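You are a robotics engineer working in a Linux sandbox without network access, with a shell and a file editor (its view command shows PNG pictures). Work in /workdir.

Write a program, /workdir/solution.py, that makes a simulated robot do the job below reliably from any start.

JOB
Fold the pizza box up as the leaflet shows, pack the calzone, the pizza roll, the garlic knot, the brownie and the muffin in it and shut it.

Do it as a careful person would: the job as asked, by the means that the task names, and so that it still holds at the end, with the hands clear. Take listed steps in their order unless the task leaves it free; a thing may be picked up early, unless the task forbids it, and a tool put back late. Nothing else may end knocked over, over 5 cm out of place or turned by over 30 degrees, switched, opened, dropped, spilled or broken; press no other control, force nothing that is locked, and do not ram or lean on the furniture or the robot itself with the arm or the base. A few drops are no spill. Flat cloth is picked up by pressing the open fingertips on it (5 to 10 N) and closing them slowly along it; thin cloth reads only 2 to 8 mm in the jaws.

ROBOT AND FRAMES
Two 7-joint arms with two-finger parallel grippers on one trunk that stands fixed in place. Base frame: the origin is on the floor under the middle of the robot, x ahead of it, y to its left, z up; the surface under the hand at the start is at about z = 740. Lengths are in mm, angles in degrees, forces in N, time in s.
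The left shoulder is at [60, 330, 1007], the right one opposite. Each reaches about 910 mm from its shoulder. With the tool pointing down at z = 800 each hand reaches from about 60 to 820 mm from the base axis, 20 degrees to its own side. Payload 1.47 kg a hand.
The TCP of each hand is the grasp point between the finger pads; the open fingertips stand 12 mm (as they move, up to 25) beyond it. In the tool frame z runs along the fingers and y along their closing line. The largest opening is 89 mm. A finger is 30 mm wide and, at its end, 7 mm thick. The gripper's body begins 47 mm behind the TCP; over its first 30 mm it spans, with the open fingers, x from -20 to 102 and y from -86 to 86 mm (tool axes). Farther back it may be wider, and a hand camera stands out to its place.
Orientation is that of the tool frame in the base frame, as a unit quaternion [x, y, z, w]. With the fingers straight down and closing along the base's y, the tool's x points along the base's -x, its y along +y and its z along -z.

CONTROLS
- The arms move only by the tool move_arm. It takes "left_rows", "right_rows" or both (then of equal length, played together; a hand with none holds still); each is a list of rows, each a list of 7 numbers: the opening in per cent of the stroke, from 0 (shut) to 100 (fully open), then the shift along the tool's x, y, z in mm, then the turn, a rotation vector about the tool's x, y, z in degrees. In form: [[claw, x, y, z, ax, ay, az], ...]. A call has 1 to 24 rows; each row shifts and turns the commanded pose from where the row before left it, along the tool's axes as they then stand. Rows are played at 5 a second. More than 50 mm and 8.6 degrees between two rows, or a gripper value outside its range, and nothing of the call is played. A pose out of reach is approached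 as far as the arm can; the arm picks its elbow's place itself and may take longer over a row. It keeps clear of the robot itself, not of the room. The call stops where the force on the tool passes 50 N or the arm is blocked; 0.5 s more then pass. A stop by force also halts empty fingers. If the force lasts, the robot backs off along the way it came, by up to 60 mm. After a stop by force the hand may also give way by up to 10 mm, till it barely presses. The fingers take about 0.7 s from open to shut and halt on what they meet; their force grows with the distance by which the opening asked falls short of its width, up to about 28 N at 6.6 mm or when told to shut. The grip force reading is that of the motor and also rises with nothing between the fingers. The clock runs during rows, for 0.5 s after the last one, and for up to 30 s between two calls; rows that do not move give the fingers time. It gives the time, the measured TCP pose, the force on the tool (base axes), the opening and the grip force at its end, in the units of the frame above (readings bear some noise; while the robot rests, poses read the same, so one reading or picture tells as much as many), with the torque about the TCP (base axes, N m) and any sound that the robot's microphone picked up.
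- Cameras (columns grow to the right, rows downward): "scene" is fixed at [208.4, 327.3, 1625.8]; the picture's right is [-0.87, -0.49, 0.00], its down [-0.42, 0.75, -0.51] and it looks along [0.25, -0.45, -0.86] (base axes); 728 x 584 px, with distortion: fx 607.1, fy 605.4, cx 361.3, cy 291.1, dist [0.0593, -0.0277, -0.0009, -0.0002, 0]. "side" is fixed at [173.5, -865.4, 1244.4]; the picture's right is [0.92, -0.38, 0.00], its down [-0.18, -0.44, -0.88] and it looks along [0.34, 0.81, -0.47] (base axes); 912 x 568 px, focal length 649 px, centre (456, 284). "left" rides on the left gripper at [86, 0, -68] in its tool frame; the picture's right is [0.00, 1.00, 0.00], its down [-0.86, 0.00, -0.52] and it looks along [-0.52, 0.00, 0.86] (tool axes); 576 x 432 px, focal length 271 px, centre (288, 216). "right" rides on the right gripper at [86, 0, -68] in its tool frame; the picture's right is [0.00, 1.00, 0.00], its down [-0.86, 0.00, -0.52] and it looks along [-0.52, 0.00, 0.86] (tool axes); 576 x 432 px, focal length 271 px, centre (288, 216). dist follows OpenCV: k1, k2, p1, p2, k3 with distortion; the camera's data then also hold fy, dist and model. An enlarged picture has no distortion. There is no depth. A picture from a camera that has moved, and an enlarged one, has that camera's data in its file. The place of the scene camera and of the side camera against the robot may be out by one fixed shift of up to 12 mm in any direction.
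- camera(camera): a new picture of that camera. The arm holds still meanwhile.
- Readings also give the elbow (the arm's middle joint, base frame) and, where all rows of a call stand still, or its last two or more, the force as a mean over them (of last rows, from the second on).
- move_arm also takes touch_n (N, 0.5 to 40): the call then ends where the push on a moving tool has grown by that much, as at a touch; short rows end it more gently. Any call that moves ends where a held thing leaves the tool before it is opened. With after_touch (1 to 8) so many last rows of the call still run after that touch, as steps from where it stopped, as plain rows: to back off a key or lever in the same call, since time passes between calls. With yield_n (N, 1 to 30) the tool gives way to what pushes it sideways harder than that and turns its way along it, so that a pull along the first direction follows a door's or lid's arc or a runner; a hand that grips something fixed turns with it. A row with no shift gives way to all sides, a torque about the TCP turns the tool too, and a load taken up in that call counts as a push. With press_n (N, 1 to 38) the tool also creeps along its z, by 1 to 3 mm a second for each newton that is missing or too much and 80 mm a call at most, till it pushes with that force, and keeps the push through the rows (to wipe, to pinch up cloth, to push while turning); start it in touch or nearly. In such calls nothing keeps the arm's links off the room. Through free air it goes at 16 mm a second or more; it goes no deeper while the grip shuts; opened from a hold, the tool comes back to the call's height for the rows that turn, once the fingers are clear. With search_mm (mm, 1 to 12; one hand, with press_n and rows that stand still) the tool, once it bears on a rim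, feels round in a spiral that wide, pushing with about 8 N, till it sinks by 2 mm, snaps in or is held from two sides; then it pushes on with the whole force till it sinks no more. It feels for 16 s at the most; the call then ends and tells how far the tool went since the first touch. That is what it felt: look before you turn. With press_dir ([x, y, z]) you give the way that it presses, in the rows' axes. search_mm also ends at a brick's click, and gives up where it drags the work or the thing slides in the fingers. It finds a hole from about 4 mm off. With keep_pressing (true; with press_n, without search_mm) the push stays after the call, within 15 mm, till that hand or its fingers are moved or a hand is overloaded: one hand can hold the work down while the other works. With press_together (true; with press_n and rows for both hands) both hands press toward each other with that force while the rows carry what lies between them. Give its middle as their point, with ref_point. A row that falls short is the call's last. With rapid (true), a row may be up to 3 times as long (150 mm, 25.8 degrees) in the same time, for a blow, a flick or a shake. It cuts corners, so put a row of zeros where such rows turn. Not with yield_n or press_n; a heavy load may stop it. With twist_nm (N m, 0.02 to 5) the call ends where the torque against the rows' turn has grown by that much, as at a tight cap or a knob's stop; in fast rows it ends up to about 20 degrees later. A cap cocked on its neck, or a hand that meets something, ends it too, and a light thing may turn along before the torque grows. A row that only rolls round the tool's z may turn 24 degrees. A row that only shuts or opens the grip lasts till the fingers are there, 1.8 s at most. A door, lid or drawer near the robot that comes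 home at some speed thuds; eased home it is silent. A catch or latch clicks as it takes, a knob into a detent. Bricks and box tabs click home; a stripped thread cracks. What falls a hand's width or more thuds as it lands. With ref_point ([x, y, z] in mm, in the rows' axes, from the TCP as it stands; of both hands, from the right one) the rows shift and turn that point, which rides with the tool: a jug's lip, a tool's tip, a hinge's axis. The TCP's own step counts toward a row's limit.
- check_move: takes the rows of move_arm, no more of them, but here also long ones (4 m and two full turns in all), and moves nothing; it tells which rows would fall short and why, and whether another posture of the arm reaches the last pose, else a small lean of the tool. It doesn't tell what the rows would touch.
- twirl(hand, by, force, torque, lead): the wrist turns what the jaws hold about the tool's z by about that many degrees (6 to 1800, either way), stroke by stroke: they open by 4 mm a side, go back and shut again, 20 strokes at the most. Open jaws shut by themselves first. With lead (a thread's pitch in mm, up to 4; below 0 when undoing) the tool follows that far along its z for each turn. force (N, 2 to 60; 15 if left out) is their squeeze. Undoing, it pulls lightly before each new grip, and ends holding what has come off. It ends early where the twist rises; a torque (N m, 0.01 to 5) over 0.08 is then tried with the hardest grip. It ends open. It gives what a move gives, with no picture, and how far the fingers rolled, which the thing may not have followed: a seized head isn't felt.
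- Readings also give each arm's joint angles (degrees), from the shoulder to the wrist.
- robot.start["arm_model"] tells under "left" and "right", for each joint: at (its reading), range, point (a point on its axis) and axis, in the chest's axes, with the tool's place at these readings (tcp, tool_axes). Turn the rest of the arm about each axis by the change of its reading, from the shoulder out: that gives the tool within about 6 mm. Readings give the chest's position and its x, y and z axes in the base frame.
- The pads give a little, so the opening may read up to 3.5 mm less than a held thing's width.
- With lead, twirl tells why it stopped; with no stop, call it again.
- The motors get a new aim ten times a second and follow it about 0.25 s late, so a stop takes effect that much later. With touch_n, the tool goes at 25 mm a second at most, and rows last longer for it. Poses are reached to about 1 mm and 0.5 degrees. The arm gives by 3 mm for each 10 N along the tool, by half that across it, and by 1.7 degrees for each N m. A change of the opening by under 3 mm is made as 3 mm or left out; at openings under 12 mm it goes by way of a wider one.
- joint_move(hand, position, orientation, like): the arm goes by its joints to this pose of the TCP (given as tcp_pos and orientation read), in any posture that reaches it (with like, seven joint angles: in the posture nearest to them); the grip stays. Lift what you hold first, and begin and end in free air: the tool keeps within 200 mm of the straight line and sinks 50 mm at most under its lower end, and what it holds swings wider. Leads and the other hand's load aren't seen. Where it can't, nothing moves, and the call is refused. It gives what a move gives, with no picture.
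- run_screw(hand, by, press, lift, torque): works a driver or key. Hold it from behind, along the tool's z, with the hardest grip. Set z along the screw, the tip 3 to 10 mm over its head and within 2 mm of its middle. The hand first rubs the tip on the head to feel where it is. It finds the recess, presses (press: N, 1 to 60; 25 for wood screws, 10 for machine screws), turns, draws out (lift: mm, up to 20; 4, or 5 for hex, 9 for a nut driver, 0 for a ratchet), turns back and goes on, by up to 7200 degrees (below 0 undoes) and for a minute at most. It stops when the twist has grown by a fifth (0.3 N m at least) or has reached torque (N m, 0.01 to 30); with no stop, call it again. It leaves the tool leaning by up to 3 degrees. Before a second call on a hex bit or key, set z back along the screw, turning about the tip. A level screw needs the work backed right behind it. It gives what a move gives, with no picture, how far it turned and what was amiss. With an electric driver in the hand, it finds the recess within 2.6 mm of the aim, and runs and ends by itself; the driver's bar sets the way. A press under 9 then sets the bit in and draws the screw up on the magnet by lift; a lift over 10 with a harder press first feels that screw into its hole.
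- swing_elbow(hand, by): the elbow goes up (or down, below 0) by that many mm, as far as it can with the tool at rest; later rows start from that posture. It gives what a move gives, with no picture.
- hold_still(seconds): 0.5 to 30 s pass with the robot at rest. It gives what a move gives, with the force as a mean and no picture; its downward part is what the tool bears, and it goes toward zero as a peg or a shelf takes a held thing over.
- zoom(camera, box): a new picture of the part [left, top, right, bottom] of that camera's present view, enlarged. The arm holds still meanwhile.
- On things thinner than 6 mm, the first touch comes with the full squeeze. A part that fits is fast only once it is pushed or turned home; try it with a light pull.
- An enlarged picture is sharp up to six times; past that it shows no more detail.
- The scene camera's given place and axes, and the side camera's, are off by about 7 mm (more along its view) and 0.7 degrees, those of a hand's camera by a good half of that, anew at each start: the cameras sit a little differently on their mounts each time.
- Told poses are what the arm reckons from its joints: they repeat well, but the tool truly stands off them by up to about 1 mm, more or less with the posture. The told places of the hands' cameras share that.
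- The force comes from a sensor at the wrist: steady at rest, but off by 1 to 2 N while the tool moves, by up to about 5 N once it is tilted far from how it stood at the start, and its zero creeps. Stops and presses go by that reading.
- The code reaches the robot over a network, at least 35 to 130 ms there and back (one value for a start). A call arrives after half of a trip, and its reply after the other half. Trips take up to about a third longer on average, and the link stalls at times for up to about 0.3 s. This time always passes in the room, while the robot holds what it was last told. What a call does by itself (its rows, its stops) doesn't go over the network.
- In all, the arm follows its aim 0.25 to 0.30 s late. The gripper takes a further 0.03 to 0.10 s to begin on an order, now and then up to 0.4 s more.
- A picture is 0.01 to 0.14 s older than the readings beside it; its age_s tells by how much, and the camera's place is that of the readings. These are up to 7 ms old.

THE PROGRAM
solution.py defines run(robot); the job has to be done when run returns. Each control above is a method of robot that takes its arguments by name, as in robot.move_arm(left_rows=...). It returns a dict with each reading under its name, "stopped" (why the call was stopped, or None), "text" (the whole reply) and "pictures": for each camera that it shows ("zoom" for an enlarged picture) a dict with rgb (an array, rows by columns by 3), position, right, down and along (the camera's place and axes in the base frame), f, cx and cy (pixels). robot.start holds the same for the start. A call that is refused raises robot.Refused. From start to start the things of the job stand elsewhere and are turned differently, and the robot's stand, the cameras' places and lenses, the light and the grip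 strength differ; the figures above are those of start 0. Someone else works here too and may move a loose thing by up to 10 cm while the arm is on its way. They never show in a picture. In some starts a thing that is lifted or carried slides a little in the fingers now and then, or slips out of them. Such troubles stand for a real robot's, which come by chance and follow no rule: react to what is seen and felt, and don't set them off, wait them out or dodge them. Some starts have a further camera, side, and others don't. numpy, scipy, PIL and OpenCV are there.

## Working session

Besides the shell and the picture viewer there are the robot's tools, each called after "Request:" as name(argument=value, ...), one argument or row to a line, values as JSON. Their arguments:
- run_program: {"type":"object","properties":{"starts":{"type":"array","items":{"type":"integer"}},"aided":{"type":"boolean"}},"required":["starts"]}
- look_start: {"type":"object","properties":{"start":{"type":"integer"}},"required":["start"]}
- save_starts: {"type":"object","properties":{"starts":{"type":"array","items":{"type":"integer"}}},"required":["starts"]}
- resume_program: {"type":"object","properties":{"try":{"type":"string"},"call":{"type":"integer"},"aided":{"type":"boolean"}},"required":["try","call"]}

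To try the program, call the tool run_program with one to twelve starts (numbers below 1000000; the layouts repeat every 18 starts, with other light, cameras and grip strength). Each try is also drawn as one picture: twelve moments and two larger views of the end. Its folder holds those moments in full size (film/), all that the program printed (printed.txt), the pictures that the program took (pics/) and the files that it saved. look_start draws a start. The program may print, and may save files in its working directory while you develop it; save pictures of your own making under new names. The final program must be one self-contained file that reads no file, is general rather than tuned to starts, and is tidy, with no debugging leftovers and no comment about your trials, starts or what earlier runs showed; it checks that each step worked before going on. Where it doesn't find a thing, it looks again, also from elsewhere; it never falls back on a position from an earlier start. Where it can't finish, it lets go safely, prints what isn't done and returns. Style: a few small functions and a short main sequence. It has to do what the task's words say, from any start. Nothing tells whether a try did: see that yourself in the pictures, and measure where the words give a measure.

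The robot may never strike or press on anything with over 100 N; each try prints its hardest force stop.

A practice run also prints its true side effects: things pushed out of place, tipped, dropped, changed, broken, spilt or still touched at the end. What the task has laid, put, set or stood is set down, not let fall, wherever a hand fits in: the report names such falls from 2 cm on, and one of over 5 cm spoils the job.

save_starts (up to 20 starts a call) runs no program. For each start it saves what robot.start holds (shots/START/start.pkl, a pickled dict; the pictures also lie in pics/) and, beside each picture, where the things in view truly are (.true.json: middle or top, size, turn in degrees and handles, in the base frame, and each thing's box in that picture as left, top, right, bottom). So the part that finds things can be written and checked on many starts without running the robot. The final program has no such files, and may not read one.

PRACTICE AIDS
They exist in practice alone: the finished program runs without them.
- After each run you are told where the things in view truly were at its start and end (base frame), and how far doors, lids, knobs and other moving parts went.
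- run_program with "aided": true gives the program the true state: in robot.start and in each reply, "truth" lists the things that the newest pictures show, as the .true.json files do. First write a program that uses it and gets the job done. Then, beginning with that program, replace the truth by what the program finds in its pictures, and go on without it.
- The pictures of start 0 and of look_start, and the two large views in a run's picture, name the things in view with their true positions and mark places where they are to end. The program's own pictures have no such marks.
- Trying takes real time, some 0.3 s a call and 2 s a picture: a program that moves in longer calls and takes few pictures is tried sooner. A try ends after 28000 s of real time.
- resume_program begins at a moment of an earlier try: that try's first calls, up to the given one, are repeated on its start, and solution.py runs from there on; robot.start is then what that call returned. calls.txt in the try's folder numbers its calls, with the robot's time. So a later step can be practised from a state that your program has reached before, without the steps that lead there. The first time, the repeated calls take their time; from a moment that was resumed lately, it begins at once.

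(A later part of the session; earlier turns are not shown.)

```bash
cd /workdir && ls src runs | tail -60
```

```text
runs:
002_start0
003_start0
004_start0
005_start0
006_start0
007_start0
008_start0
009_start3
010_start12
011_start12
012_start12
013_start16
014_start16
015_start16
016_start16
017_start16
018_start16
019_start16
020_start16
021_start16
022_start16
023_start16
024_start16
025_start16
026_start16
027_start16
028_start16
029_start16
030_start16
031_start16
032_start16
033_start16
034_start16
035_start16
036_start16

src:
a_rig.py
c_fold.py
d_lid.py
z_dev.py
```

```bash
cd /workdir && cat src/a_rig.py src/c_fold.py
```

```text
"""Folds a pizza box from its flat blank, packs five pieces of food and shuts the lid."""
import re

import cv2
import numpy as np
from scipy import ndimage, optimize
from scipy.spatial.transform import Rotation

X, Y, Z = np.eye(3)
DOWN = np.diag([-1.0, 1.0, -1.0])
HANDS = ("left", "right")
SHOULDER = {"left": np.array([60.0, 330.0]), "right": np.array([60.0, -330.0])}
MID_YAW = {"left": 130, "right": -120}
MM_PER_CLAW = 0.887
TABLE = 740.0


class Failed(Exception):
    """A step could not be done."""


# ---------------------------------------------------------------- arms

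def rot(axis, degrees):
    return Rotation.from_rotvec(np.asarray(axis, float) * degrees, degrees=True).as_matrix()


def cos_sin(degrees):
    return np.cos(np.radians(degrees)), np.sin(np.radians(degrees))


def join(angles):
    """Tool axes from [swing about x, swing about y, yaw], all zero when pointing down."""
    return rot([angles[0], angles[1], 0], 1) @ rot(Z, angles[2]) @ DOWN


def split(axes, near_yaw):
    """The inverse of join, with the yaw nearest to near_yaw."""
    normal = np.cross(-Z, axes[:, 2])
    size = np.linalg.norm(normal)
    swing = normal / max(size, 1e-12) * np.degrees(np.arctan2(size, -axes[2, 2]))
    flat = rot(swing, -1) @ axes @ DOWN
    yaw = np.degrees(np.arctan2(flat[1, 0], flat[0, 0]))
    return np.r_[swing[:2], (yaw - near_yaw + 180) % 360 - 180 + near_yaw]


def tip_pose(point, axes, claw, finger=0):
    """Pose that puts the fingertips' middle (finger 0) or one pad's end (finger +-1, along tool y) at point."""
    beyond = np.interp(claw, [0, 12, 25, 50, 75, 100], [24.4, 25.1, 25.0, 23.5, 19.5, 12.2])
    return np.asarray(point) - axes @ [0, finger * claw * MM_PER_CLAW / 2, beyond], axes, claw


class Arms:
    """Moves the hands through poses (position, axes, claw) given in the base frame."""

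    def __init__(self, robot):
        self.robot = robot
        self.now = dict(robot.start)
        self.aim = {h: (*self.pose(h), min(100.0, self.width(h) / MM_PER_CLAW)) for h in HANDS}

    def call(self, name, **arguments):
        reply = getattr(self.robot, name)(**arguments)
        self.now.update(reply)
        return reply

    def pose(self, hand):
        axes = Rotation.from_quat(self.now[hand + "_orientation"]).as_matrix()
        return np.array(self.now[hand + "_tcp_pos"], float), axes

    def force(self, hand):
        return np.array(self.now[hand + "_ft_force"], float)

    def width(self, hand):
        return self.now[hand + "_gripper_width"]

    def sync(self, hand):
        self.aim[hand] = (*self.pose(hand), self.aim[hand][2])

    def row_ends(self, ways, step, turn):
        """Cuts the ways into rows, the same number for each hand."""
        ends = {h: [self.aim[h]] for h in ways}
        for goals in zip(*ways.values()):
            legs, count = {}, 1
            for hand, (position, axes, claw) in zip(ways, goals):
                here = ends[hand][-1]
                first, last = split(here[1], MID_YAW[hand]), split(axes, MID_YAW[hand])
                if abs(last[2] - first[2]) > 335:
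                    last = split(axes, first[2])
                legs[hand] = np.r_[here[0], first, here[2]], np.r_[position, last, claw]
                change = np.abs(legs[hand][1] - legs[hand][0])
                rows = max(np.linalg.norm(change[:3]) / step, (np.hypot(*change[3:5]) + change[5]) / turn)
                count = max(count, int(np.ceil(rows - 1e-6)))
            for hand, (first, last) in legs.items():
                ends[hand] += [(s[:3], join(s[3:6]), s[6]) for s in np.linspace(first, last, count + 1)[1:]]
        return ends

    def move(self, ways, step=30, turn=8, carrying=False, **options):
        """Plays one way (a list of poses) per hand; returns why it was stopped, or None."""
        ends, begin = self.row_ends(ways, step, turn), 0
        while begin < len(ends[next(iter(ways))]) - 1:
            parts = {h: [self.aim[h], *poses[begin + 1:begin + 25]] for h, poses in ends.items()}
            rows = {h + "_rows": [row(a, b) for a, b in zip(p, p[1:])] for h, p in parts.items()}
            stopped = self.call("move_arm", **rows, **options)["stopped"]
            self.aim.update({h: poses[-1] for h, poses in parts.items()})
            if not stopped:
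                begin += 24
                continue
            at = int((re.findall(r"row (\d+)", stopped) or [1])[0])
            self.aim.update({h: (*self.pose(h), parts.get(h, [self.aim[h]] * 25)[at][2]) for h in HANDS})
            if carrying or "left the tool" not in stopped:
                return stopped
            begin += max(0, at - 2)
        return None

    def work(self, hand, *poses, step=12):
        """A move in touch with the work."""
        stopped = self.move({hand: poses}, step)
        if stopped:
            raise Failed(f"the {hand} hand was stopped: {stopped}")

    def travel(self, hand, *poses, step=40):
        """A move through free air that is checked for having arrived."""
        for _ in range(3):
            self.work(hand, *poses, step=step)
            (position, axes), goal = self.pose(hand), poses[-1]
            turn_left = np.degrees(Rotation.from_matrix(axes.T @ goal[1]).magnitude())
            if np.linalg.norm(position - goal[0]) < 2 and turn_left < 1.2:
                return
            print('SHORT', hand, position - goal[0], turn_left, self.now[hand + '_joint angles'])  # DEV
            self.sync(hand)
            poses = [goal]
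        raise Failed(f"the {hand} hand does not reach {np.round(goal[0])}")

    def shifted(self, hand, by=(0, 0, 0), claw=None):
        position, axes, now = self.aim[hand]
        return position + by, axes, now if claw is None else claw

    def touch(self, hand, by, newtons=2):
        """Moves by at most that much and tells whether something was touched."""
        return bool(self.move({hand: [self.shifted(hand, by)]}, step=4, touch_n=newtons))

    def jump(self, hand, position, axes):
        """Goes there by the joints, the left elbow up and the right one out, so that the arms clear each other."""
        reach = np.asarray(position)[:2] - SHOULDER[hand]
        azimuth, yaw = np.degrees(np.arctan2(reach[1], reach[0])), split(axes, MID_YAW[hand])[2]
        if hand == "left":
            like = [-azimuth, 0, 0, 110, 0, 70, yaw - azimuth - 180]
        else:
            like = [azimuth - 66, 59, 74, 118, -67, 63, azimuth - yaw - 137]
        self.call("joint_move", hand=hand, position=[float(x) for x in position],
                  orientation=Rotation.from_matrix(axes).as_quat().tolist(),
                  like=np.clip(like, -170, 170).tolist())
        self.sync(hand)


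def row(start, end):
    turn = Rotation.from_matrix(start[1].T @ end[1]).as_rotvec(degrees=True)
    return [float(x) for x in (end[2], *start[1].T @ (end[0] - start[0]), *turn)]


# ---------------------------------------------------------------- folding

HOME, HOME_YAW = np.array([430.0, -155.0]), -5
SIDE = {"left": -1, "right": 1}
OTHER = {"left": "right", "right": "left"}


class Box:
    """The box's frame: u points away from the robot, v to the front wall, z up from the table."""

    def __init__(self, centre, yaw, tilt=0):
        """With a tilt, the box is tipped up on its front edge."""
        self.yaw, self.axes = yaw, rot(Z, yaw) @ rot(X, -tilt)
        self.centre = np.array([*centre[:2], TABLE]) + (rot(Z, yaw) - self.axes) @ (95.5 * Y)

    def at(self, u, v, z):
        return self.centre + self.axes @ [u, v, z]

    def local(self, point):
        return self.axes.T @ (np.asarray(point) - self.centre)


class Edge:
    """One hand's fingertip poses at one side of the box, by distance out from the middle, up and along."""

    def __init__(self, box, hand, out, yaw=None):
        self.box, self.hand, self.out, self.floor = box, hand, out, 0.0
        self.yaw = -90 * SIDE[hand] if yaw is None else yaw
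        self.along = np.abs(np.cross(Z, out))

    def pose(self, out, z, claw, lean=0, along=0, finger=1):
        """finger is 1 for the outer pad, -1 for the inner one, 0 for their middle; lean tips the hand outward."""
        axes = rot(np.cross(Z, self.out), lean) @ join([0, 0, self.yaw])
        point = self.box.at(*(self.out * out + self.along * along + Z * (z + self.floor)))
        return tip_pose(point, self.box.axes @ axes, claw, finger * np.sign(axes[:, 1] @ self.out))

    def push(self, arms):
        """The force with which the hand pushes inward."""
        return arms.force(self.hand) @ self.box.axes @ self.out


def rise(arms, hand, height=90):
    """Takes the hand straight up until its TCP is that high over the table."""
    arms.travel(hand, arms.shifted(hand, Z * max(0, TABLE + height - arms.aim[hand][0][2])))


def hover(arms, hand, pose, height=90):
    """Goes up, across and down to the pose."""
    level = max(TABLE + height, pose[0][2])
    up = arms.shifted(hand, Z * max(0, level - arms.aim[hand][0][2]))
    arms.travel(hand, up, (np.r_[pose[0][:2], level], *pose[1:]), pose)


def press_down(arms, hand, newtons):
    """Presses on the card under the fingertips without dragging it."""
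    away = np.r_[arms.aim[hand][0][:2] - SHOULDER[hand], 0]
    arms.work(hand, arms.shifted(hand, -newtons * (Z / 2.2 + 0.2 * away / np.linalg.norm(away))), step=4)


def brace(arms, edge, out):
    """Sets the outer finger on the table against the card's edge and the inner finger on the card."""
    hover(arms, edge.hand, edge.pose(out + 4, 10, 100, 1.5))
    arms.touch(edge.hand, -16 * Z)
    arms.work(edge.hand, arms.shifted(edge.hand, edge.box.axes @ edge.out * -4))


def pry_up(arms, edge, hinge, length, newtons):
    """Bends a flat panel up by pressing a pad on its edge, so that it stays a little off the table."""
    hand, rim = edge.hand, hinge + length

    def on_arc(angle, radius):
        cos, sin = cos_sin(angle)
        return edge.pose(hinge + radius * cos, radius * sin + min(angle / 8, 2.5) - 0.5, 60, 5)

    radius, angle = length - newtons / 1.7, 0
    arms.work(hand, edge.pose(rim + 5, -0.7, 60, 5))
    arms.work(hand, on_arc(0, radius), step=3)
    for goal, step in ((8, 1), (16, 2), (24, 2), (32, 2), (42, 2)):
        pushed = edge.push(arms)
        log(arms, 'arc%d r%.1f' % (angle, radius), edge, angle in (16, 32))  # DEV
        if angle and pushed < 2:
            break
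        cos, sin = cos_sin(angle)
        axial = pushed * cos + arms.force(hand)[2] * sin
        radius -= np.clip((newtons - axial) / 1.7, -3, 3) + angle / 40
        arms.work(hand, on_arc(angle, radius), on_arc(goal, radius), step=step)
        angle = goal
    log(arms, 'arc', edge, True)  # DEV
    arms.work(hand, on_arc(angle, length + 8), edge.pose(rim + 6, 0.4 * length, 60, 8))
    log(arms, 'pried', edge, True)  # DEV


def find_floor(arms, edge, out):
    """Feels for the table with the outer fingertip."""
    edge.floor = 0.0
    hover(arms, edge.hand, edge.pose(out, 8, 60, 5))
    if not arms.touch(edge.hand, -14 * Z):
        raise Failed("the table was not felt")
    edge.floor = arms.aim[edge.hand][0][2] - edge.pose(out, 0, 60, 5)[0][2]


def fold_side(arms, edge):
    """Folds a raised side wall well past upright and holds it there until the crease has set."""
    way = [(136, 2.5, 60), (124, 3.5, 60), (117, 12, 60), (108, 19, 55), (98, 24, 45), (89, 26, 35),
           (72, 25, 35), (59, 19, 35)]
    arms.work(edge.hand, *[edge.pose(*p, 10) for p in way])
    log(arms, 'over', edge, True)  # DEV
    folded = edge.push(arms) > 2.5
    if folded:
        arms.call("hold_still", seconds=6)
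    arms.work(edge.hand, edge.pose(75, 26, 35, 10), edge.pose(105, 26, 35, 5))
    return folded


def grip_side(arms, edge):
    """Takes hold of a standing side wall that is already between the fingers or below them."""
    arms.work(edge.hand, edge.pose(91, 7, 35, finger=0), step=20)
    arms.work(edge.hand, edge.pose(89, 7, 0, finger=0))
    log(arms, 'grip', edge, True)  # DEV


def raise_far_wall(arms, box):
    stop, edge = Edge(box, "left", -X), Edge(box, "right", X)
    find_floor(arms, edge, 136)
    brace(arms, stop, 130)
    press_down(arms, "left", 14)
    pry_up(arms, edge, 89, 41, 15)
    if not fold_side(arms, edge):
        raise Failed("the far wall did not come up")
    grip_side(arms, edge)
    rise(arms, "left")
    home = Edge(Box(HOME, HOME_YAW), "right", X)
    home.floor = edge.floor
    arms.work("right", home.pose(89, 7, 0, finger=0), step=15)


def raise_near_wall(arms, box):
    stop, edge = Edge(box, "right", X), Edge(box, "left", -X)
    find_floor(arms, edge, 136)
    arms.work("right", stop.pose(94, 10, 100, 1.5))
    arms.touch("right", -16 * Z)
    arms.work("right", arms.shifted("right", box.axes @ stop.out * -3.5))
    press_down(arms, "right", 14)
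    pry_up(arms, edge, 89, 41, 15)
    arms.work("right", stop.pose(94, 10, 100, 1.5), stop.pose(91, 10, 35, finger=0))
    grip_side(arms, stop)
    if not fold_side(arms, edge):
        raise Failed("the near wall did not come up")


def fold_ear(arms, edge, end):
    """Sweeps an ear round with the inner finger and squeezes it toward its wall."""
    def inner(out, along, claw, z=11):
        return edge.pose(out, z, claw, along=end * (along + 15), finger=-1)
    hover(arms, edge.hand, inner(122, 118, 14))
    arms.work(edge.hand, inner(80, 112, 14), inner(63, 99, 14), inner(62, 99, 58), inner(62, 70, 55),
              inner(66, 58, 45), inner(74, 56, 22))
    log(arms, 'ear', edge, True)  # DEV
    arms.work(edge.hand, inner(66, 58, 45), inner(60, 70, 55), inner(60, 102, 55))
    rise(arms, edge.hand)
    log(arms, 'eared', edge, True)  # DEV


def hold_base(arms, box, hand, v, newtons):
    """Presses the base down with the open fingertips, leaning away from the other hand."""
    axes = box.axes @ rot(X, 15 * SIDE[hand]) @ join([0, 0, 90 if hand == "left" else -270])
    hover(arms, hand, tip_pose(box.at(0, v, 15), axes, 100))
    if not arms.touch(hand, -16 * Z):
        raise Failed("the base was not felt")
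    press_down(arms, hand, newtons)
    log(arms, 'hold', hand=hand, box=box)  # DEV


def step_aside(arms, box, hand):
    """Takes the hand up and to its own end of the box."""
    rise(arms, hand, 110)
    arms.travel(hand, (box.at(0, -190 * SIDE[hand], 130), *arms.aim[hand][1:]))


def fold_back_ears(arms, box):
    arms.work("right", arms.shifted("right", claw=35))
    step_aside(arms, box, "right")
    hold_base(arms, box, "left", 55, 8)
    for out in (X, -X):
        fold_ear(arms, Edge(box, "right", out), -1)


def fold_front_ears(arms, box):
    step_aside(arms, box, "left")
    hold_base(arms, box, "right", -45, 14)
    for out in (X, -X):
        fold_ear(arms, Edge(box, "left", out), 1)


def on_inner_wall(edge, front, top, inner, claw=0):
    """The grip on the inner wall when the three creases of the front stand at these angles."""
    point = np.array([94, 1.5])
    for length, angle in ((43, front), (7, front + top), (16, front + top + inner)):
        point = point + length * np.array(cos_sin(angle))
    return edge.pose(*point, claw, 90 - angle, finger=0)


def between(edge, inner, outer):
    """The pose with the ends of the two pads at these (out, z) points."""
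    span = np.subtract(outer, inner)
    lean = np.degrees(np.arctan2(-span[1], span[0]))
    return edge.pose(*inner, np.hypot(*span) / MM_PER_CLAW, lean, finger=-1)


def raise_front_wall(arms, box):
    VIEW[0] = 'left'  # DEV
    edge = Edge(box, "left", Y, 180)
    find_floor(arms, edge, 191)
    press_down(arms, "right", 17)
    pry_up(arms, edge, 94, 89, 14)
    arms.work("left", edge.pose(190, 0.5, 100, 6), edge.pose(178, 1, 100, 6))
    log(arms, 'under', edge, True)  # DEV
    way = [(176, 8, 95, 8), (171, 20, 85, 12), (157, 42, 70, 12), (135, 58, 60, 12), (100, 64, 50, 12)]
    arms.work("left", *[edge.pose(*p) for p in way], step=5)
    log(arms, 'up', edge, True)  # DEV
    arms.work("left", on_inner_wall(edge, 70, 17, 3, 30), on_inner_wall(edge, 70, 17, 3))
    log(arms, 'grip', edge, True)  # DEV
    arms.work("left", on_inner_wall(edge, 50, 35, 15), on_inner_wall(edge, 15, 55, 28))
    arms.call("hold_still", seconds=3)
    log(arms, 'bent', edge, True)  # DEV
    arms.work("left", on_inner_wall(edge, 30, 35, 10), on_inner_wall(edge, 30, 35, 10, 35))


def roll_front_wall(arms, box):
    """Backs the front wall with one finger while the other rolls the inner wall down, then presses the tabs home."""
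    VIEW[0] = 'left'  # DEV
    edge = Edge(box, "left", Y, 180)
    hover(arms, "left", between(edge, (160, 44), (190, 32)), 115)
    way = [((126, 53), (153, 32)), ((104, 58), (128, 28)), ((88, 66), (110, 31)), ((76, 69), (99, 32)),
           ((65, 59), (99, 31)), ((59, 45), (98.5, 29)), ((59, 31), (98, 24)), ((63, 19), (97.5, 17)),
           ((70, 13), (97, 13)), ((78, 12), (96.5, 12)), ((84, 13), (96, 13))]
    arms.work("left", *[between(edge, *p) for p in way], step=6)
    arms.work("left", arms.shifted("left", claw=0))
    log(arms, 'pinch', edge, True)  # DEV
    arms.work("left", arms.shifted("left", -9 * Z), step=3)
    log(arms, 'down', edge, True)  # DEV
    arms.work("left", edge.pose(91, 13, 0, finger=0), edge.pose(91, 13, 30, finger=0))
    hover(arms, "left", edge.pose(87, 52, 0, finger=0), 80)
    arms.work("left", edge.pose(87, 34, 0, finger=0), step=3)
    log(arms, 'seat', edge, True)  # DEV
    rise(arms, "left", 80)
```

```bash
cd /workdir && cat src/d_lid.py src/z_dev.py mk.py zm.sh tools.py grip.py kin.py
```

```text
# ---------------------------------------------------------------- the lid

SPOT, SPOT_YAW = np.array([425.0, -110.0]), 12
REST = 38


class Lid:
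    """The lid's frame for given angles of the back wall and of the lid: u, along the lid, into its inner face."""

    def __init__(self, box, back, lid=0):
        cos, sin = cos_sin(back)
        self.hinge = box.at(0, -94 - 43 * cos, 1.5 + 43 * sin)
        self.axes = box.axes @ rot(X, -back - lid) @ np.diag([1, -1, 1])

    def at(self, u, along, inward):
        return self.hinge + self.axes @ [u, along, inward]

    def pose(self, point, approach, closing, claw):
        """A pose from vectors in the lid's frame; the fingers point along approach, tool y along closing."""
        z, y = self.axes @ approach, self.axes @ closing
        return tip_pose(self.at(*point), np.column_stack([np.cross(y, z), y, z]), claw)

    def on_wing(self, side, angle, claw=0, back=0):
        """The grip on the front end of a wing folded by that angle, or that much short of it."""
        cos, sin = cos_sin(angle)
        out, normal = np.array([side * cos, 0, sin]), np.array([-side * sin, 0, cos])
        approach = -0.94 * Y - 0.342 * out
        return self.pose(side * 84.5 * X + 142 * Y + 21 * out - back * approach, approach, -normal, claw)

    def on_flap(self, angle, claw=0, back=0):
        cos, sin = cos_sin(angle)
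        out = np.array([0, cos, sin])
        return self.pose(178 * Y + (15 + back) * out, -out, np.array([0, sin, -cos]), claw)

    def on_top(self, along, opening):
        """The fingers astride the lid's front end, the outer pad on its outer face."""
        return self.pose([0, along, opening / 2 - 1.5], -Y, -Z, opening / MM_PER_CLAW)


def on_front(box, claw=0, z=9):
    return Edge(box, "left", Y, 180).pose(90.5, z, claw, finger=0)


def raise_back_wall(arms, box):
    VIEW[0] = 'right'  # DEV
    step_aside(arms, box, "right")
    hover(arms, "left", on_front(box, 30), 80)
    arms.work("left", on_front(box))
    box = Box(SPOT, SPOT_YAW, 25)
    lid = Lid(box, -2.2, -1.4)
    hover(arms, "right", lid.on_wing(1, 0, 50, 90), 260)
    arms.work("left", on_front(Box(SPOT, SPOT_YAW)), on_front(box), step=15)
    log(arms, 'tilted', hand='left', box=Box(SPOT, SPOT_YAW), pic=True)  # DEV
    arms.work("right", lid.on_wing(1, 0, 50), step=20)
    arms.work("right", lid.on_wing(1, 0))
    log(arms, 'grip', hand='right', box=Box(SPOT, SPOT_YAW), pic=True)  # DEV
    boxes = [Box(SPOT, SPOT_YAW, tilt) for tilt in (17, 8, 0)]
    arms.move({"left": [on_front(b) for b in boxes], "right": [Lid(b, a).on_wing(1, 0) for b, a in zip(boxes, (8, 20, 32))]}, 15)
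    box = boxes[-1]
    log(arms, 'flat', hand='right', box=box, pic=True)  # DEV
    arms.work("right", *[Lid(box, a).on_wing(1, 0) for a in (42, 52, 61, 70, 79, 88)], step=20)
    log(arms, 'up', hand='right', box=box, pic=True)  # DEV


def fold_wing(arms, box, side, back):
    lid = Lid(box, back)
    arms.work("right", *[lid.on_wing(side, a) for a in range(15, 106, 15)])
    log(arms, 'rolled', hand='right', box=box, pic=True)  # DEV
    arms.call("hold_still", seconds=6)
    arms.work("right", *[Lid(box, b).on_wing(side, a) for a, b in np.linspace((105, back), (60, REST), 5)[1:]], step=20)
    log(arms, 'back', hand='right', box=box, pic=True)  # DEV
    lid = Lid(box, REST)
    arms.work("right", lid.on_wing(side, 60, 25))
    arms.work("right", lid.on_wing(side, 60, 25, 80), step=25)
    log(arms, 'free', hand='right', box=box, pic=True)  # DEV


def fold_far_wing(arms, box):
    fold_wing(arms, Box(SPOT, SPOT_YAW), 1, 88)


def fold_near_wing(arms, box):
    VIEW[0] = 'right'  # DEV
    box = Box(SPOT, SPOT_YAW)
    arms.work("left", on_front(box))  # DEV
    lid = Lid(box, REST)
    arms.travel("right", lid.on_wing(-1, 0, 80, 90))
    log(arms, 'before', hand='right', box=box, pic=True)  # DEV
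    arms.work("right", lid.on_wing(-1, 0, 80), step=25)
    arms.work("right", lid.on_wing(-1, 0))
    log(arms, 'grip', hand='right', box=box, pic=True)  # DEV
    arms.work("right", *[Lid(box, a).on_wing(-1, 0) for a in (48, 58, 68)], step=20)
    fold_wing(arms, box, -1, 68)


def fold_flap(arms, box):
    VIEW[0] = 'right'  # DEV
    box = Box(SPOT, SPOT_YAW)
    lid = Lid(box, REST)
    arms.travel("right", lid.on_flap(0, 80, 70))
    log(arms, 'before', hand='right', box=box, pic=True)  # DEV
    arms.work("right", lid.on_flap(0, 80), step=25)
    arms.work("right", lid.on_flap(0))
    log(arms, 'grip', hand='right', box=box, pic=True)  # DEV
    arms.work("right", *[Lid(box, b).on_flap(a) for a, b in np.linspace((0, REST), (120, 15), 9)[1:]])
    log(arms, 'bent', hand='right', box=box, pic=True)  # DEV
    arms.call("hold_still", seconds=4)
    arms.work("right", *[Lid(box, b).on_flap(a) for a, b in np.linspace((120, 15), (68, REST), 4)[1:]], step=20)
    arms.work("right", lid.on_flap(68, 30))
    arms.work("right", lid.on_flap(68, 30, 50), step=25)
    log(arms, 'free', hand='right', box=box, pic=True)  # DEV


# DEV harness
import json
np.set_printoptions(precision=1, suppress=True, linewidth=200)
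CAMS = {}
def truth(r, name):
    for t in r.get('truth', []):
        if t['name'] == name: return t
def snap(arms, cam, P, mm=300, tag=''):
    if cam in HANDS: r = arms.robot.zoom(camera=cam, box=[0, 0, 576, 432]); return tell(r, tag)
    if cam not in CAMS: CAMS[cam] = arms.robot.start['pictures'].get(cam) or arms.robot.camera(camera=cam)['pictures'][cam]
    p = CAMS[cam]; H, W = p['rgb'].shape[:2]; d = np.asarray(P, float) - p['position']; z = d @ np.array(p['along'])
    c = np.array([p['cx'] + p['f'] * (d @ np.array(p['right'])) / z, p['cy'] + p['f'] * (d @ np.array(p['down'])) / z])
    w = min(mm * p['f'] / np.linalg.norm(d) / 2, W / 2); h = w * H / W
    c = np.clip(c, [w, h], [W - w, H - h])
    r = arms.robot.zoom(camera=cam, box=[int(c[0] - w), int(c[1] - h), int(c[0] + w), int(c[1] + h)])
    return tell(r, tag)
def tell(r, tag):
    b = truth(r, 'pizza box')
    sh = lambda n: ''.join(x[0] for x in n[10:].split()) if ' ' in n[10:] else n[10:]
    print('   ', tag, b and (b['centre'], b['yaw'], b['tilt']), ' '.join('%s=%.0f' % (sh(t['name']), t['now']) for t in r.get('truth', []) if 'now' in t and abs(t['now']) > 1.5))
    B = Box(SPOT, SPOT_YAW)
    print('       ', ' '.join('%s%s' % (sh(t['name']), np.round(B.local(t['centre'])).astype(int)) for t in r.get('truth', []) if t['name'][10:] in ('lid', 'lid flap', 'back wall', 'left lid wing', 'right lid wing'))) if LIDLOG else 0
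    return r
LIDLOG = True
VIEW = ['side', (0, 0, 20), 400]
def log(arms, tag, edge=None, pic=False, hand=None, box=None):
    h = hand or edge.hand; box = box or edge.box; o = OTHER[h]
    print(tag, 'p', box.local(arms.pose(h)[0]), 'e', box.axes.T @ (arms.pose(h)[0] - arms.aim[h][0]), 'F', box.axes.T @ arms.force(h), 'w', arms.width(h), 'O', box.axes.T @ arms.force(o))
    if pic and PICS: snap(arms, VIEW[0], box.at(*VIEW[1]), VIEW[2])
def true_box(arms):
    for cam in ('scene', 'left', 'right'):
        b = truth(arms.robot.camera(camera=cam), 'pizza box')
        if b: return Box(b['centre'], b['yaw'] % 360 - 180)
class Count:
    def __init__(s, robot, n): s.r = robot; s.n = n; s.start = robot.start; s.Refused = robot.Refused
    def __getattr__(s, k):
        f = getattr(s.r, k)
        def g(**kw):
            s.n += 1; r = f(**kw)
            if r.get('stopped') and 'touch_n' not in kw: print('STOPPED', r['stopped'])
            t = r.get('text', '')
            for w in ('click', 'thud', 'crack', 'tear'):
                if w in t: print('SOUND', [l for l in t.split('\n') if w in l]); break
            return r
        return g
def mark(arms, name):
    st = {'n': arms.robot.n, 'aim': {h: [np.round(a[0], 3).tolist(), np.round(a[1], 6).tolist(), a[2]] for h, a in arms.aim.items()}}
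    open('state_%s.json' % name, 'w').write(json.dumps(st))
    print('==', name, 'call', arms.robot.n, 't', arms.now['clock'])
def ready(arms, box):
    arms.jump("left", [330, 100, 950], join([0, 0, 90])); arms.jump("right", [480, -220, 900], join([0, 0, -90]))
def run(robot):
    arms = Arms(Count(robot, STATE['n'] if STATE else 0))
    if STATE: arms.aim = {h: (np.array(a[0]), Rotation.from_matrix(a[1]).as_matrix(), a[2]) for h, a in STATE['aim'].items()}
    for name in STEPS:
        mark(arms, name)
        try: globals()[name](arms, true_box(arms))
        except Failed as e: print('FAILED', e); return
    mark(arms, 'end')
#!/usr/bin/env python3
"""mk.py step1,step2 [run-number state-name] [--nopics]: builds a dev solution.py"""
import sys,glob,json
a=[x for x in sys.argv[1:] if not x.startswith('--')]
steps=a[0].split(','); st=None
if len(a)>1:
    d=glob.glob('runs/%03d_*'%int(a[1]))[0]; name=a[2] if len(a)>2 else steps[0]
    st=json.load(open(glob.glob(d+'/**/state_%s.json'%name,recursive=True)[0])); print('resume',d[5:],st['n'])
s=''.join(open(f).read() for f in sorted(glob.glob('src/[a-z]_*.py')) if 'main' not in f)
open('solution.py','w').write(s+'STEPS=%r\nSTATE=%r\nPICS=%r\n'%(steps,st,'--nopics' not in sys.argv))
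#!/bin/bash
# montage of zooms of last run: zm.sh cols width [first last] [run]
d=${5:-$(ls -d runs/*|tail -1)}
fs=($(ls $d/pics/*zoom.png)); n=${#fs[@]}; a=${3:-0}; b=${4:-$n}
python3 mont.py v/a.png $1 $2 ${fs[@]:$a:$((b-a))}
import json,glob,numpy as np,cv2
from PIL import Image
def load(f):
    f=f.replace('.png','').replace('.json','')
    j=json.load(open(f+'.json')); j['rgb']=np.array(Image.open(f+'.png').convert('RGB')); return j
def proj(p,P):
    d=np.asarray(P,float)-p['position']; z=d@np.array(p['along']); x=d@np.array(p['right'])/z; y=d@np.array(p['down'])/z
    if 'dist' in p:
        k1,k2,p1,p2,k3=p['dist']; r2=x*x+y*y; k=1+k1*r2+k2*r2**2+k3*r2**3
        x,y=x*k+2*p1*x*y+p2*(r2+2*x*x),y*k+p1*(r2+2*y*y)+2*p2*x*y
    return np.stack([p['cx']+p['f']*x,p['cy']+p.get('fy',p['f'])*y],-1)
def rect(p,o,eu,ev,ur,vr,s):
    u=np.arange(ur[0],ur[1],1/s);v=np.arange(vr[0],vr[1],1/s)
    P=np.array(o)+u[None,:,None]*np.array(eu)+v[:,None,None]*np.array(ev)
    q=(proj(p,P)-0.5).astype(np.float32)
    return cv2.remap(p['rgb'],q[...,0],q[...,1],cv2.INTER_LINEAR)
def grid(im,ur,vr,s,d=10):
    o=im.copy()
    for u in range(int(np.ceil(ur[0]/d))*d,int(ur[1]),d):
        x=int(round((u-ur[0])*s)); cv2.line(o,(x,0),(x,o.shape[0]),(0,255,255) if u%50==0 else (0,120,255),1)
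    for v in range(int(np.ceil(vr[0]/d))*d,int(vr[1]),d):
        y=int(round((v-vr[0])*s)); cv2.line(o,(0,y),(o.shape[1],y),(0,255,255) if v%50==0 else (0,120,255),1)
    o=cv2.addWeighted(im,.75,o,.25,0)
    for u in range(int(np.ceil(ur[0]/50))*50,int(ur[1]),50): cv2.putText(o,str(u),(int((u-ur[0])*s)+2,12),0,.4,(255,255,0))
    for v in range(int(np.ceil(vr[0]/50))*50,int(vr[1]),50): cv2.putText(o,str(v),(2,int((v-vr[0])*s)-2),0,.4,(255,255,0))
    return o
import numpy as np, itertools
def boxpts(x,y,z,d=6):
    ax=[np.linspace(a,b,max(2,int(abs(b-a)/d)+1)) for a,b in (x,y,z)]
    P=np.array(list(itertools.product(*ax))); m=np.zeros(len(P),bool)
    for i,(a,b) in enumerate((x,y,z)): m|=np.isclose(P[:,i],a)|np.isclose(P[:,i],b)
    return P[m]
def parts(claw):
    w=claw*.887/2; t=np.interp(claw,[0,12,25,50,75,100],[24.4,25.1,25,23.5,19.5,12.2]); k=50+36*claw/100
    out={}
    for s,n in ((1,'+'),(-1,'-')):
        f=np.array([1,s,1])
        out['pad'+n]=boxpts((-15,15),(w,w+6),(t-40,t),3)*f
        out['back'+n]=boxpts((-8,8),(w+6,w+13),(t-40,t-9),3)*f
        out['link'+n]=np.concatenate([boxpts((-15,15),(y-14,y),(z,z+1)) for y,z in zip(np.linspace(w+16,k,7),np.linspace(t-38,t-57,7))]+[boxpts((-15,15),(30,k),(t-75,t-57))])*f
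    out['body']=boxpts((-35,28),(-52,52),(-200,-47),10)
    out['box']=boxpts((-52,-30),(-20,20),(-140,-80),10)
    out['cam']=np.r_[boxpts((78,110),(-25,25),(-98,-60),10),boxpts((28,78),(-10,10),(-120,-95),10)]
    return out
def world(pose):
    return {n:P@pose[1].T+pose[0] for n,P in parts(pose[2]).items()}
def lowest(pose,box,where):
    r=[]
    for n,P in world(pose).items():
        Q=(P-box.centre)@box.axes; m=where(Q)
        if m.any(): r.append((round(Q[m,2].min()),n))
    return min(r) if r else None
def apart(a,b):
    from scipy.spatial import cKDTree
    A,B=world(a),world(b); r=[]
    for m,Q in B.items():
        T=cKDTree(Q)
        for n,P in A.items(): r.append((round(T.query(P)[0].min()),n,m))
    return min(r)
import pickle,numpy as np,sys
from scipy.spatial.transform import Rotation as Rot
from scipy.optimize import least_squares
np.set_printoptions(precision=0,suppress=True,linewidth=200)
M=pickle.load(open('/workdir/shots/16/start.pkl','rb'))['arm_model']
def fk(h,q):
    m=M[h]; R=np.eye(3); t=np.array([0,0,1007.]); P=[];A=[]
    for p,a,q0,qi in zip(m['point'],m['axis'],m['at'],q):
        p=np.array(p);a=np.array(a); P.append(R@p+t); A.append(R@a)
        r=Rot.from_rotvec(a*(qi-q0),degrees=True).as_matrix(); t=t+R@(p-r@p); R=R@r
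    return R@np.array(m['tcp'])+t, R@np.array(m['tool_axes']).T, P, A
def chain(h,q):
    p,R,P,A=fk(h,q)
    a5=A[4]*np.sign(A[4]@(P[4]-P[3]))
    return np.array([P[1],P[2],P[3],P[4]-a5*342.5,P[4],P[6]-R[:,2]*97,P[6],p-R[:,2]*60])
def dense(c): return np.concatenate([np.linspace(a,b,12) for a,b in zip(c,c[1:])])
def gap(ql,qr,skip=True):
    a=dense(chain('left',ql));b=dense(chain('right',qr)); D=np.linalg.norm(a[:,None]-b[None],axis=2)
    if skip: D[60:,60:]=999
    i,j=np.unravel_index(D.argmin(),D.shape); return round(D.min()),int(i//12),int(j//12)
def swing(h,q):
    p,R,P,A=fk(h,q); w=P[4]-P[1]; w/=np.linalg.norm(w); e=P[3]-P[1]; up=np.array([0,0,1.])-w*w[2]; up/=np.linalg.norm(up)
    s=np.cross(w,up)*(1 if h=='right' else -1)
    return np.degrees(np.arctan2(e@s,e@up))
def ik(h,p,R,q0,sw=None):
    def f(q):
        a,b,_,_=fk(h,q)
        return np.r_[a-p,Rot.from_matrix(R.T@b).as_rotvec(degrees=True)*5,(swing(h,q)-sw)*0.5 if sw is not None else 0,(q-q0)*0.002]
    r=least_squares(f,q0); return r.x,np.linalg.norm(r.fun[:6])
def margin(h,q):
    r=np.array(M[h]['range']); m=np.minimum(q-r[:,0],r[:,1]-q); return round(m.min()),int(m.argmin()+1)
if __name__=='__main__':
    L=[82.7,56.0,-30.8,66.7,27.8,64.3,141.5]
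    for R in ([18.4,21.9,1.7,124.3,-0.9,33.8,111.0],[-38.6,43.2,61.9,120.5,-52.3,49.6,145.5],[-46.2,59.0,74.4,118.7,-67.4,63.2,153.0],[-48.9,71.1,81.6,118.0,-76.6,74.1,156.1]):
        print(gap(L,R),swing('right',R),fk('right',R)[0],swing('left',L))
    print(chain('left',L),chain('right',R))
```

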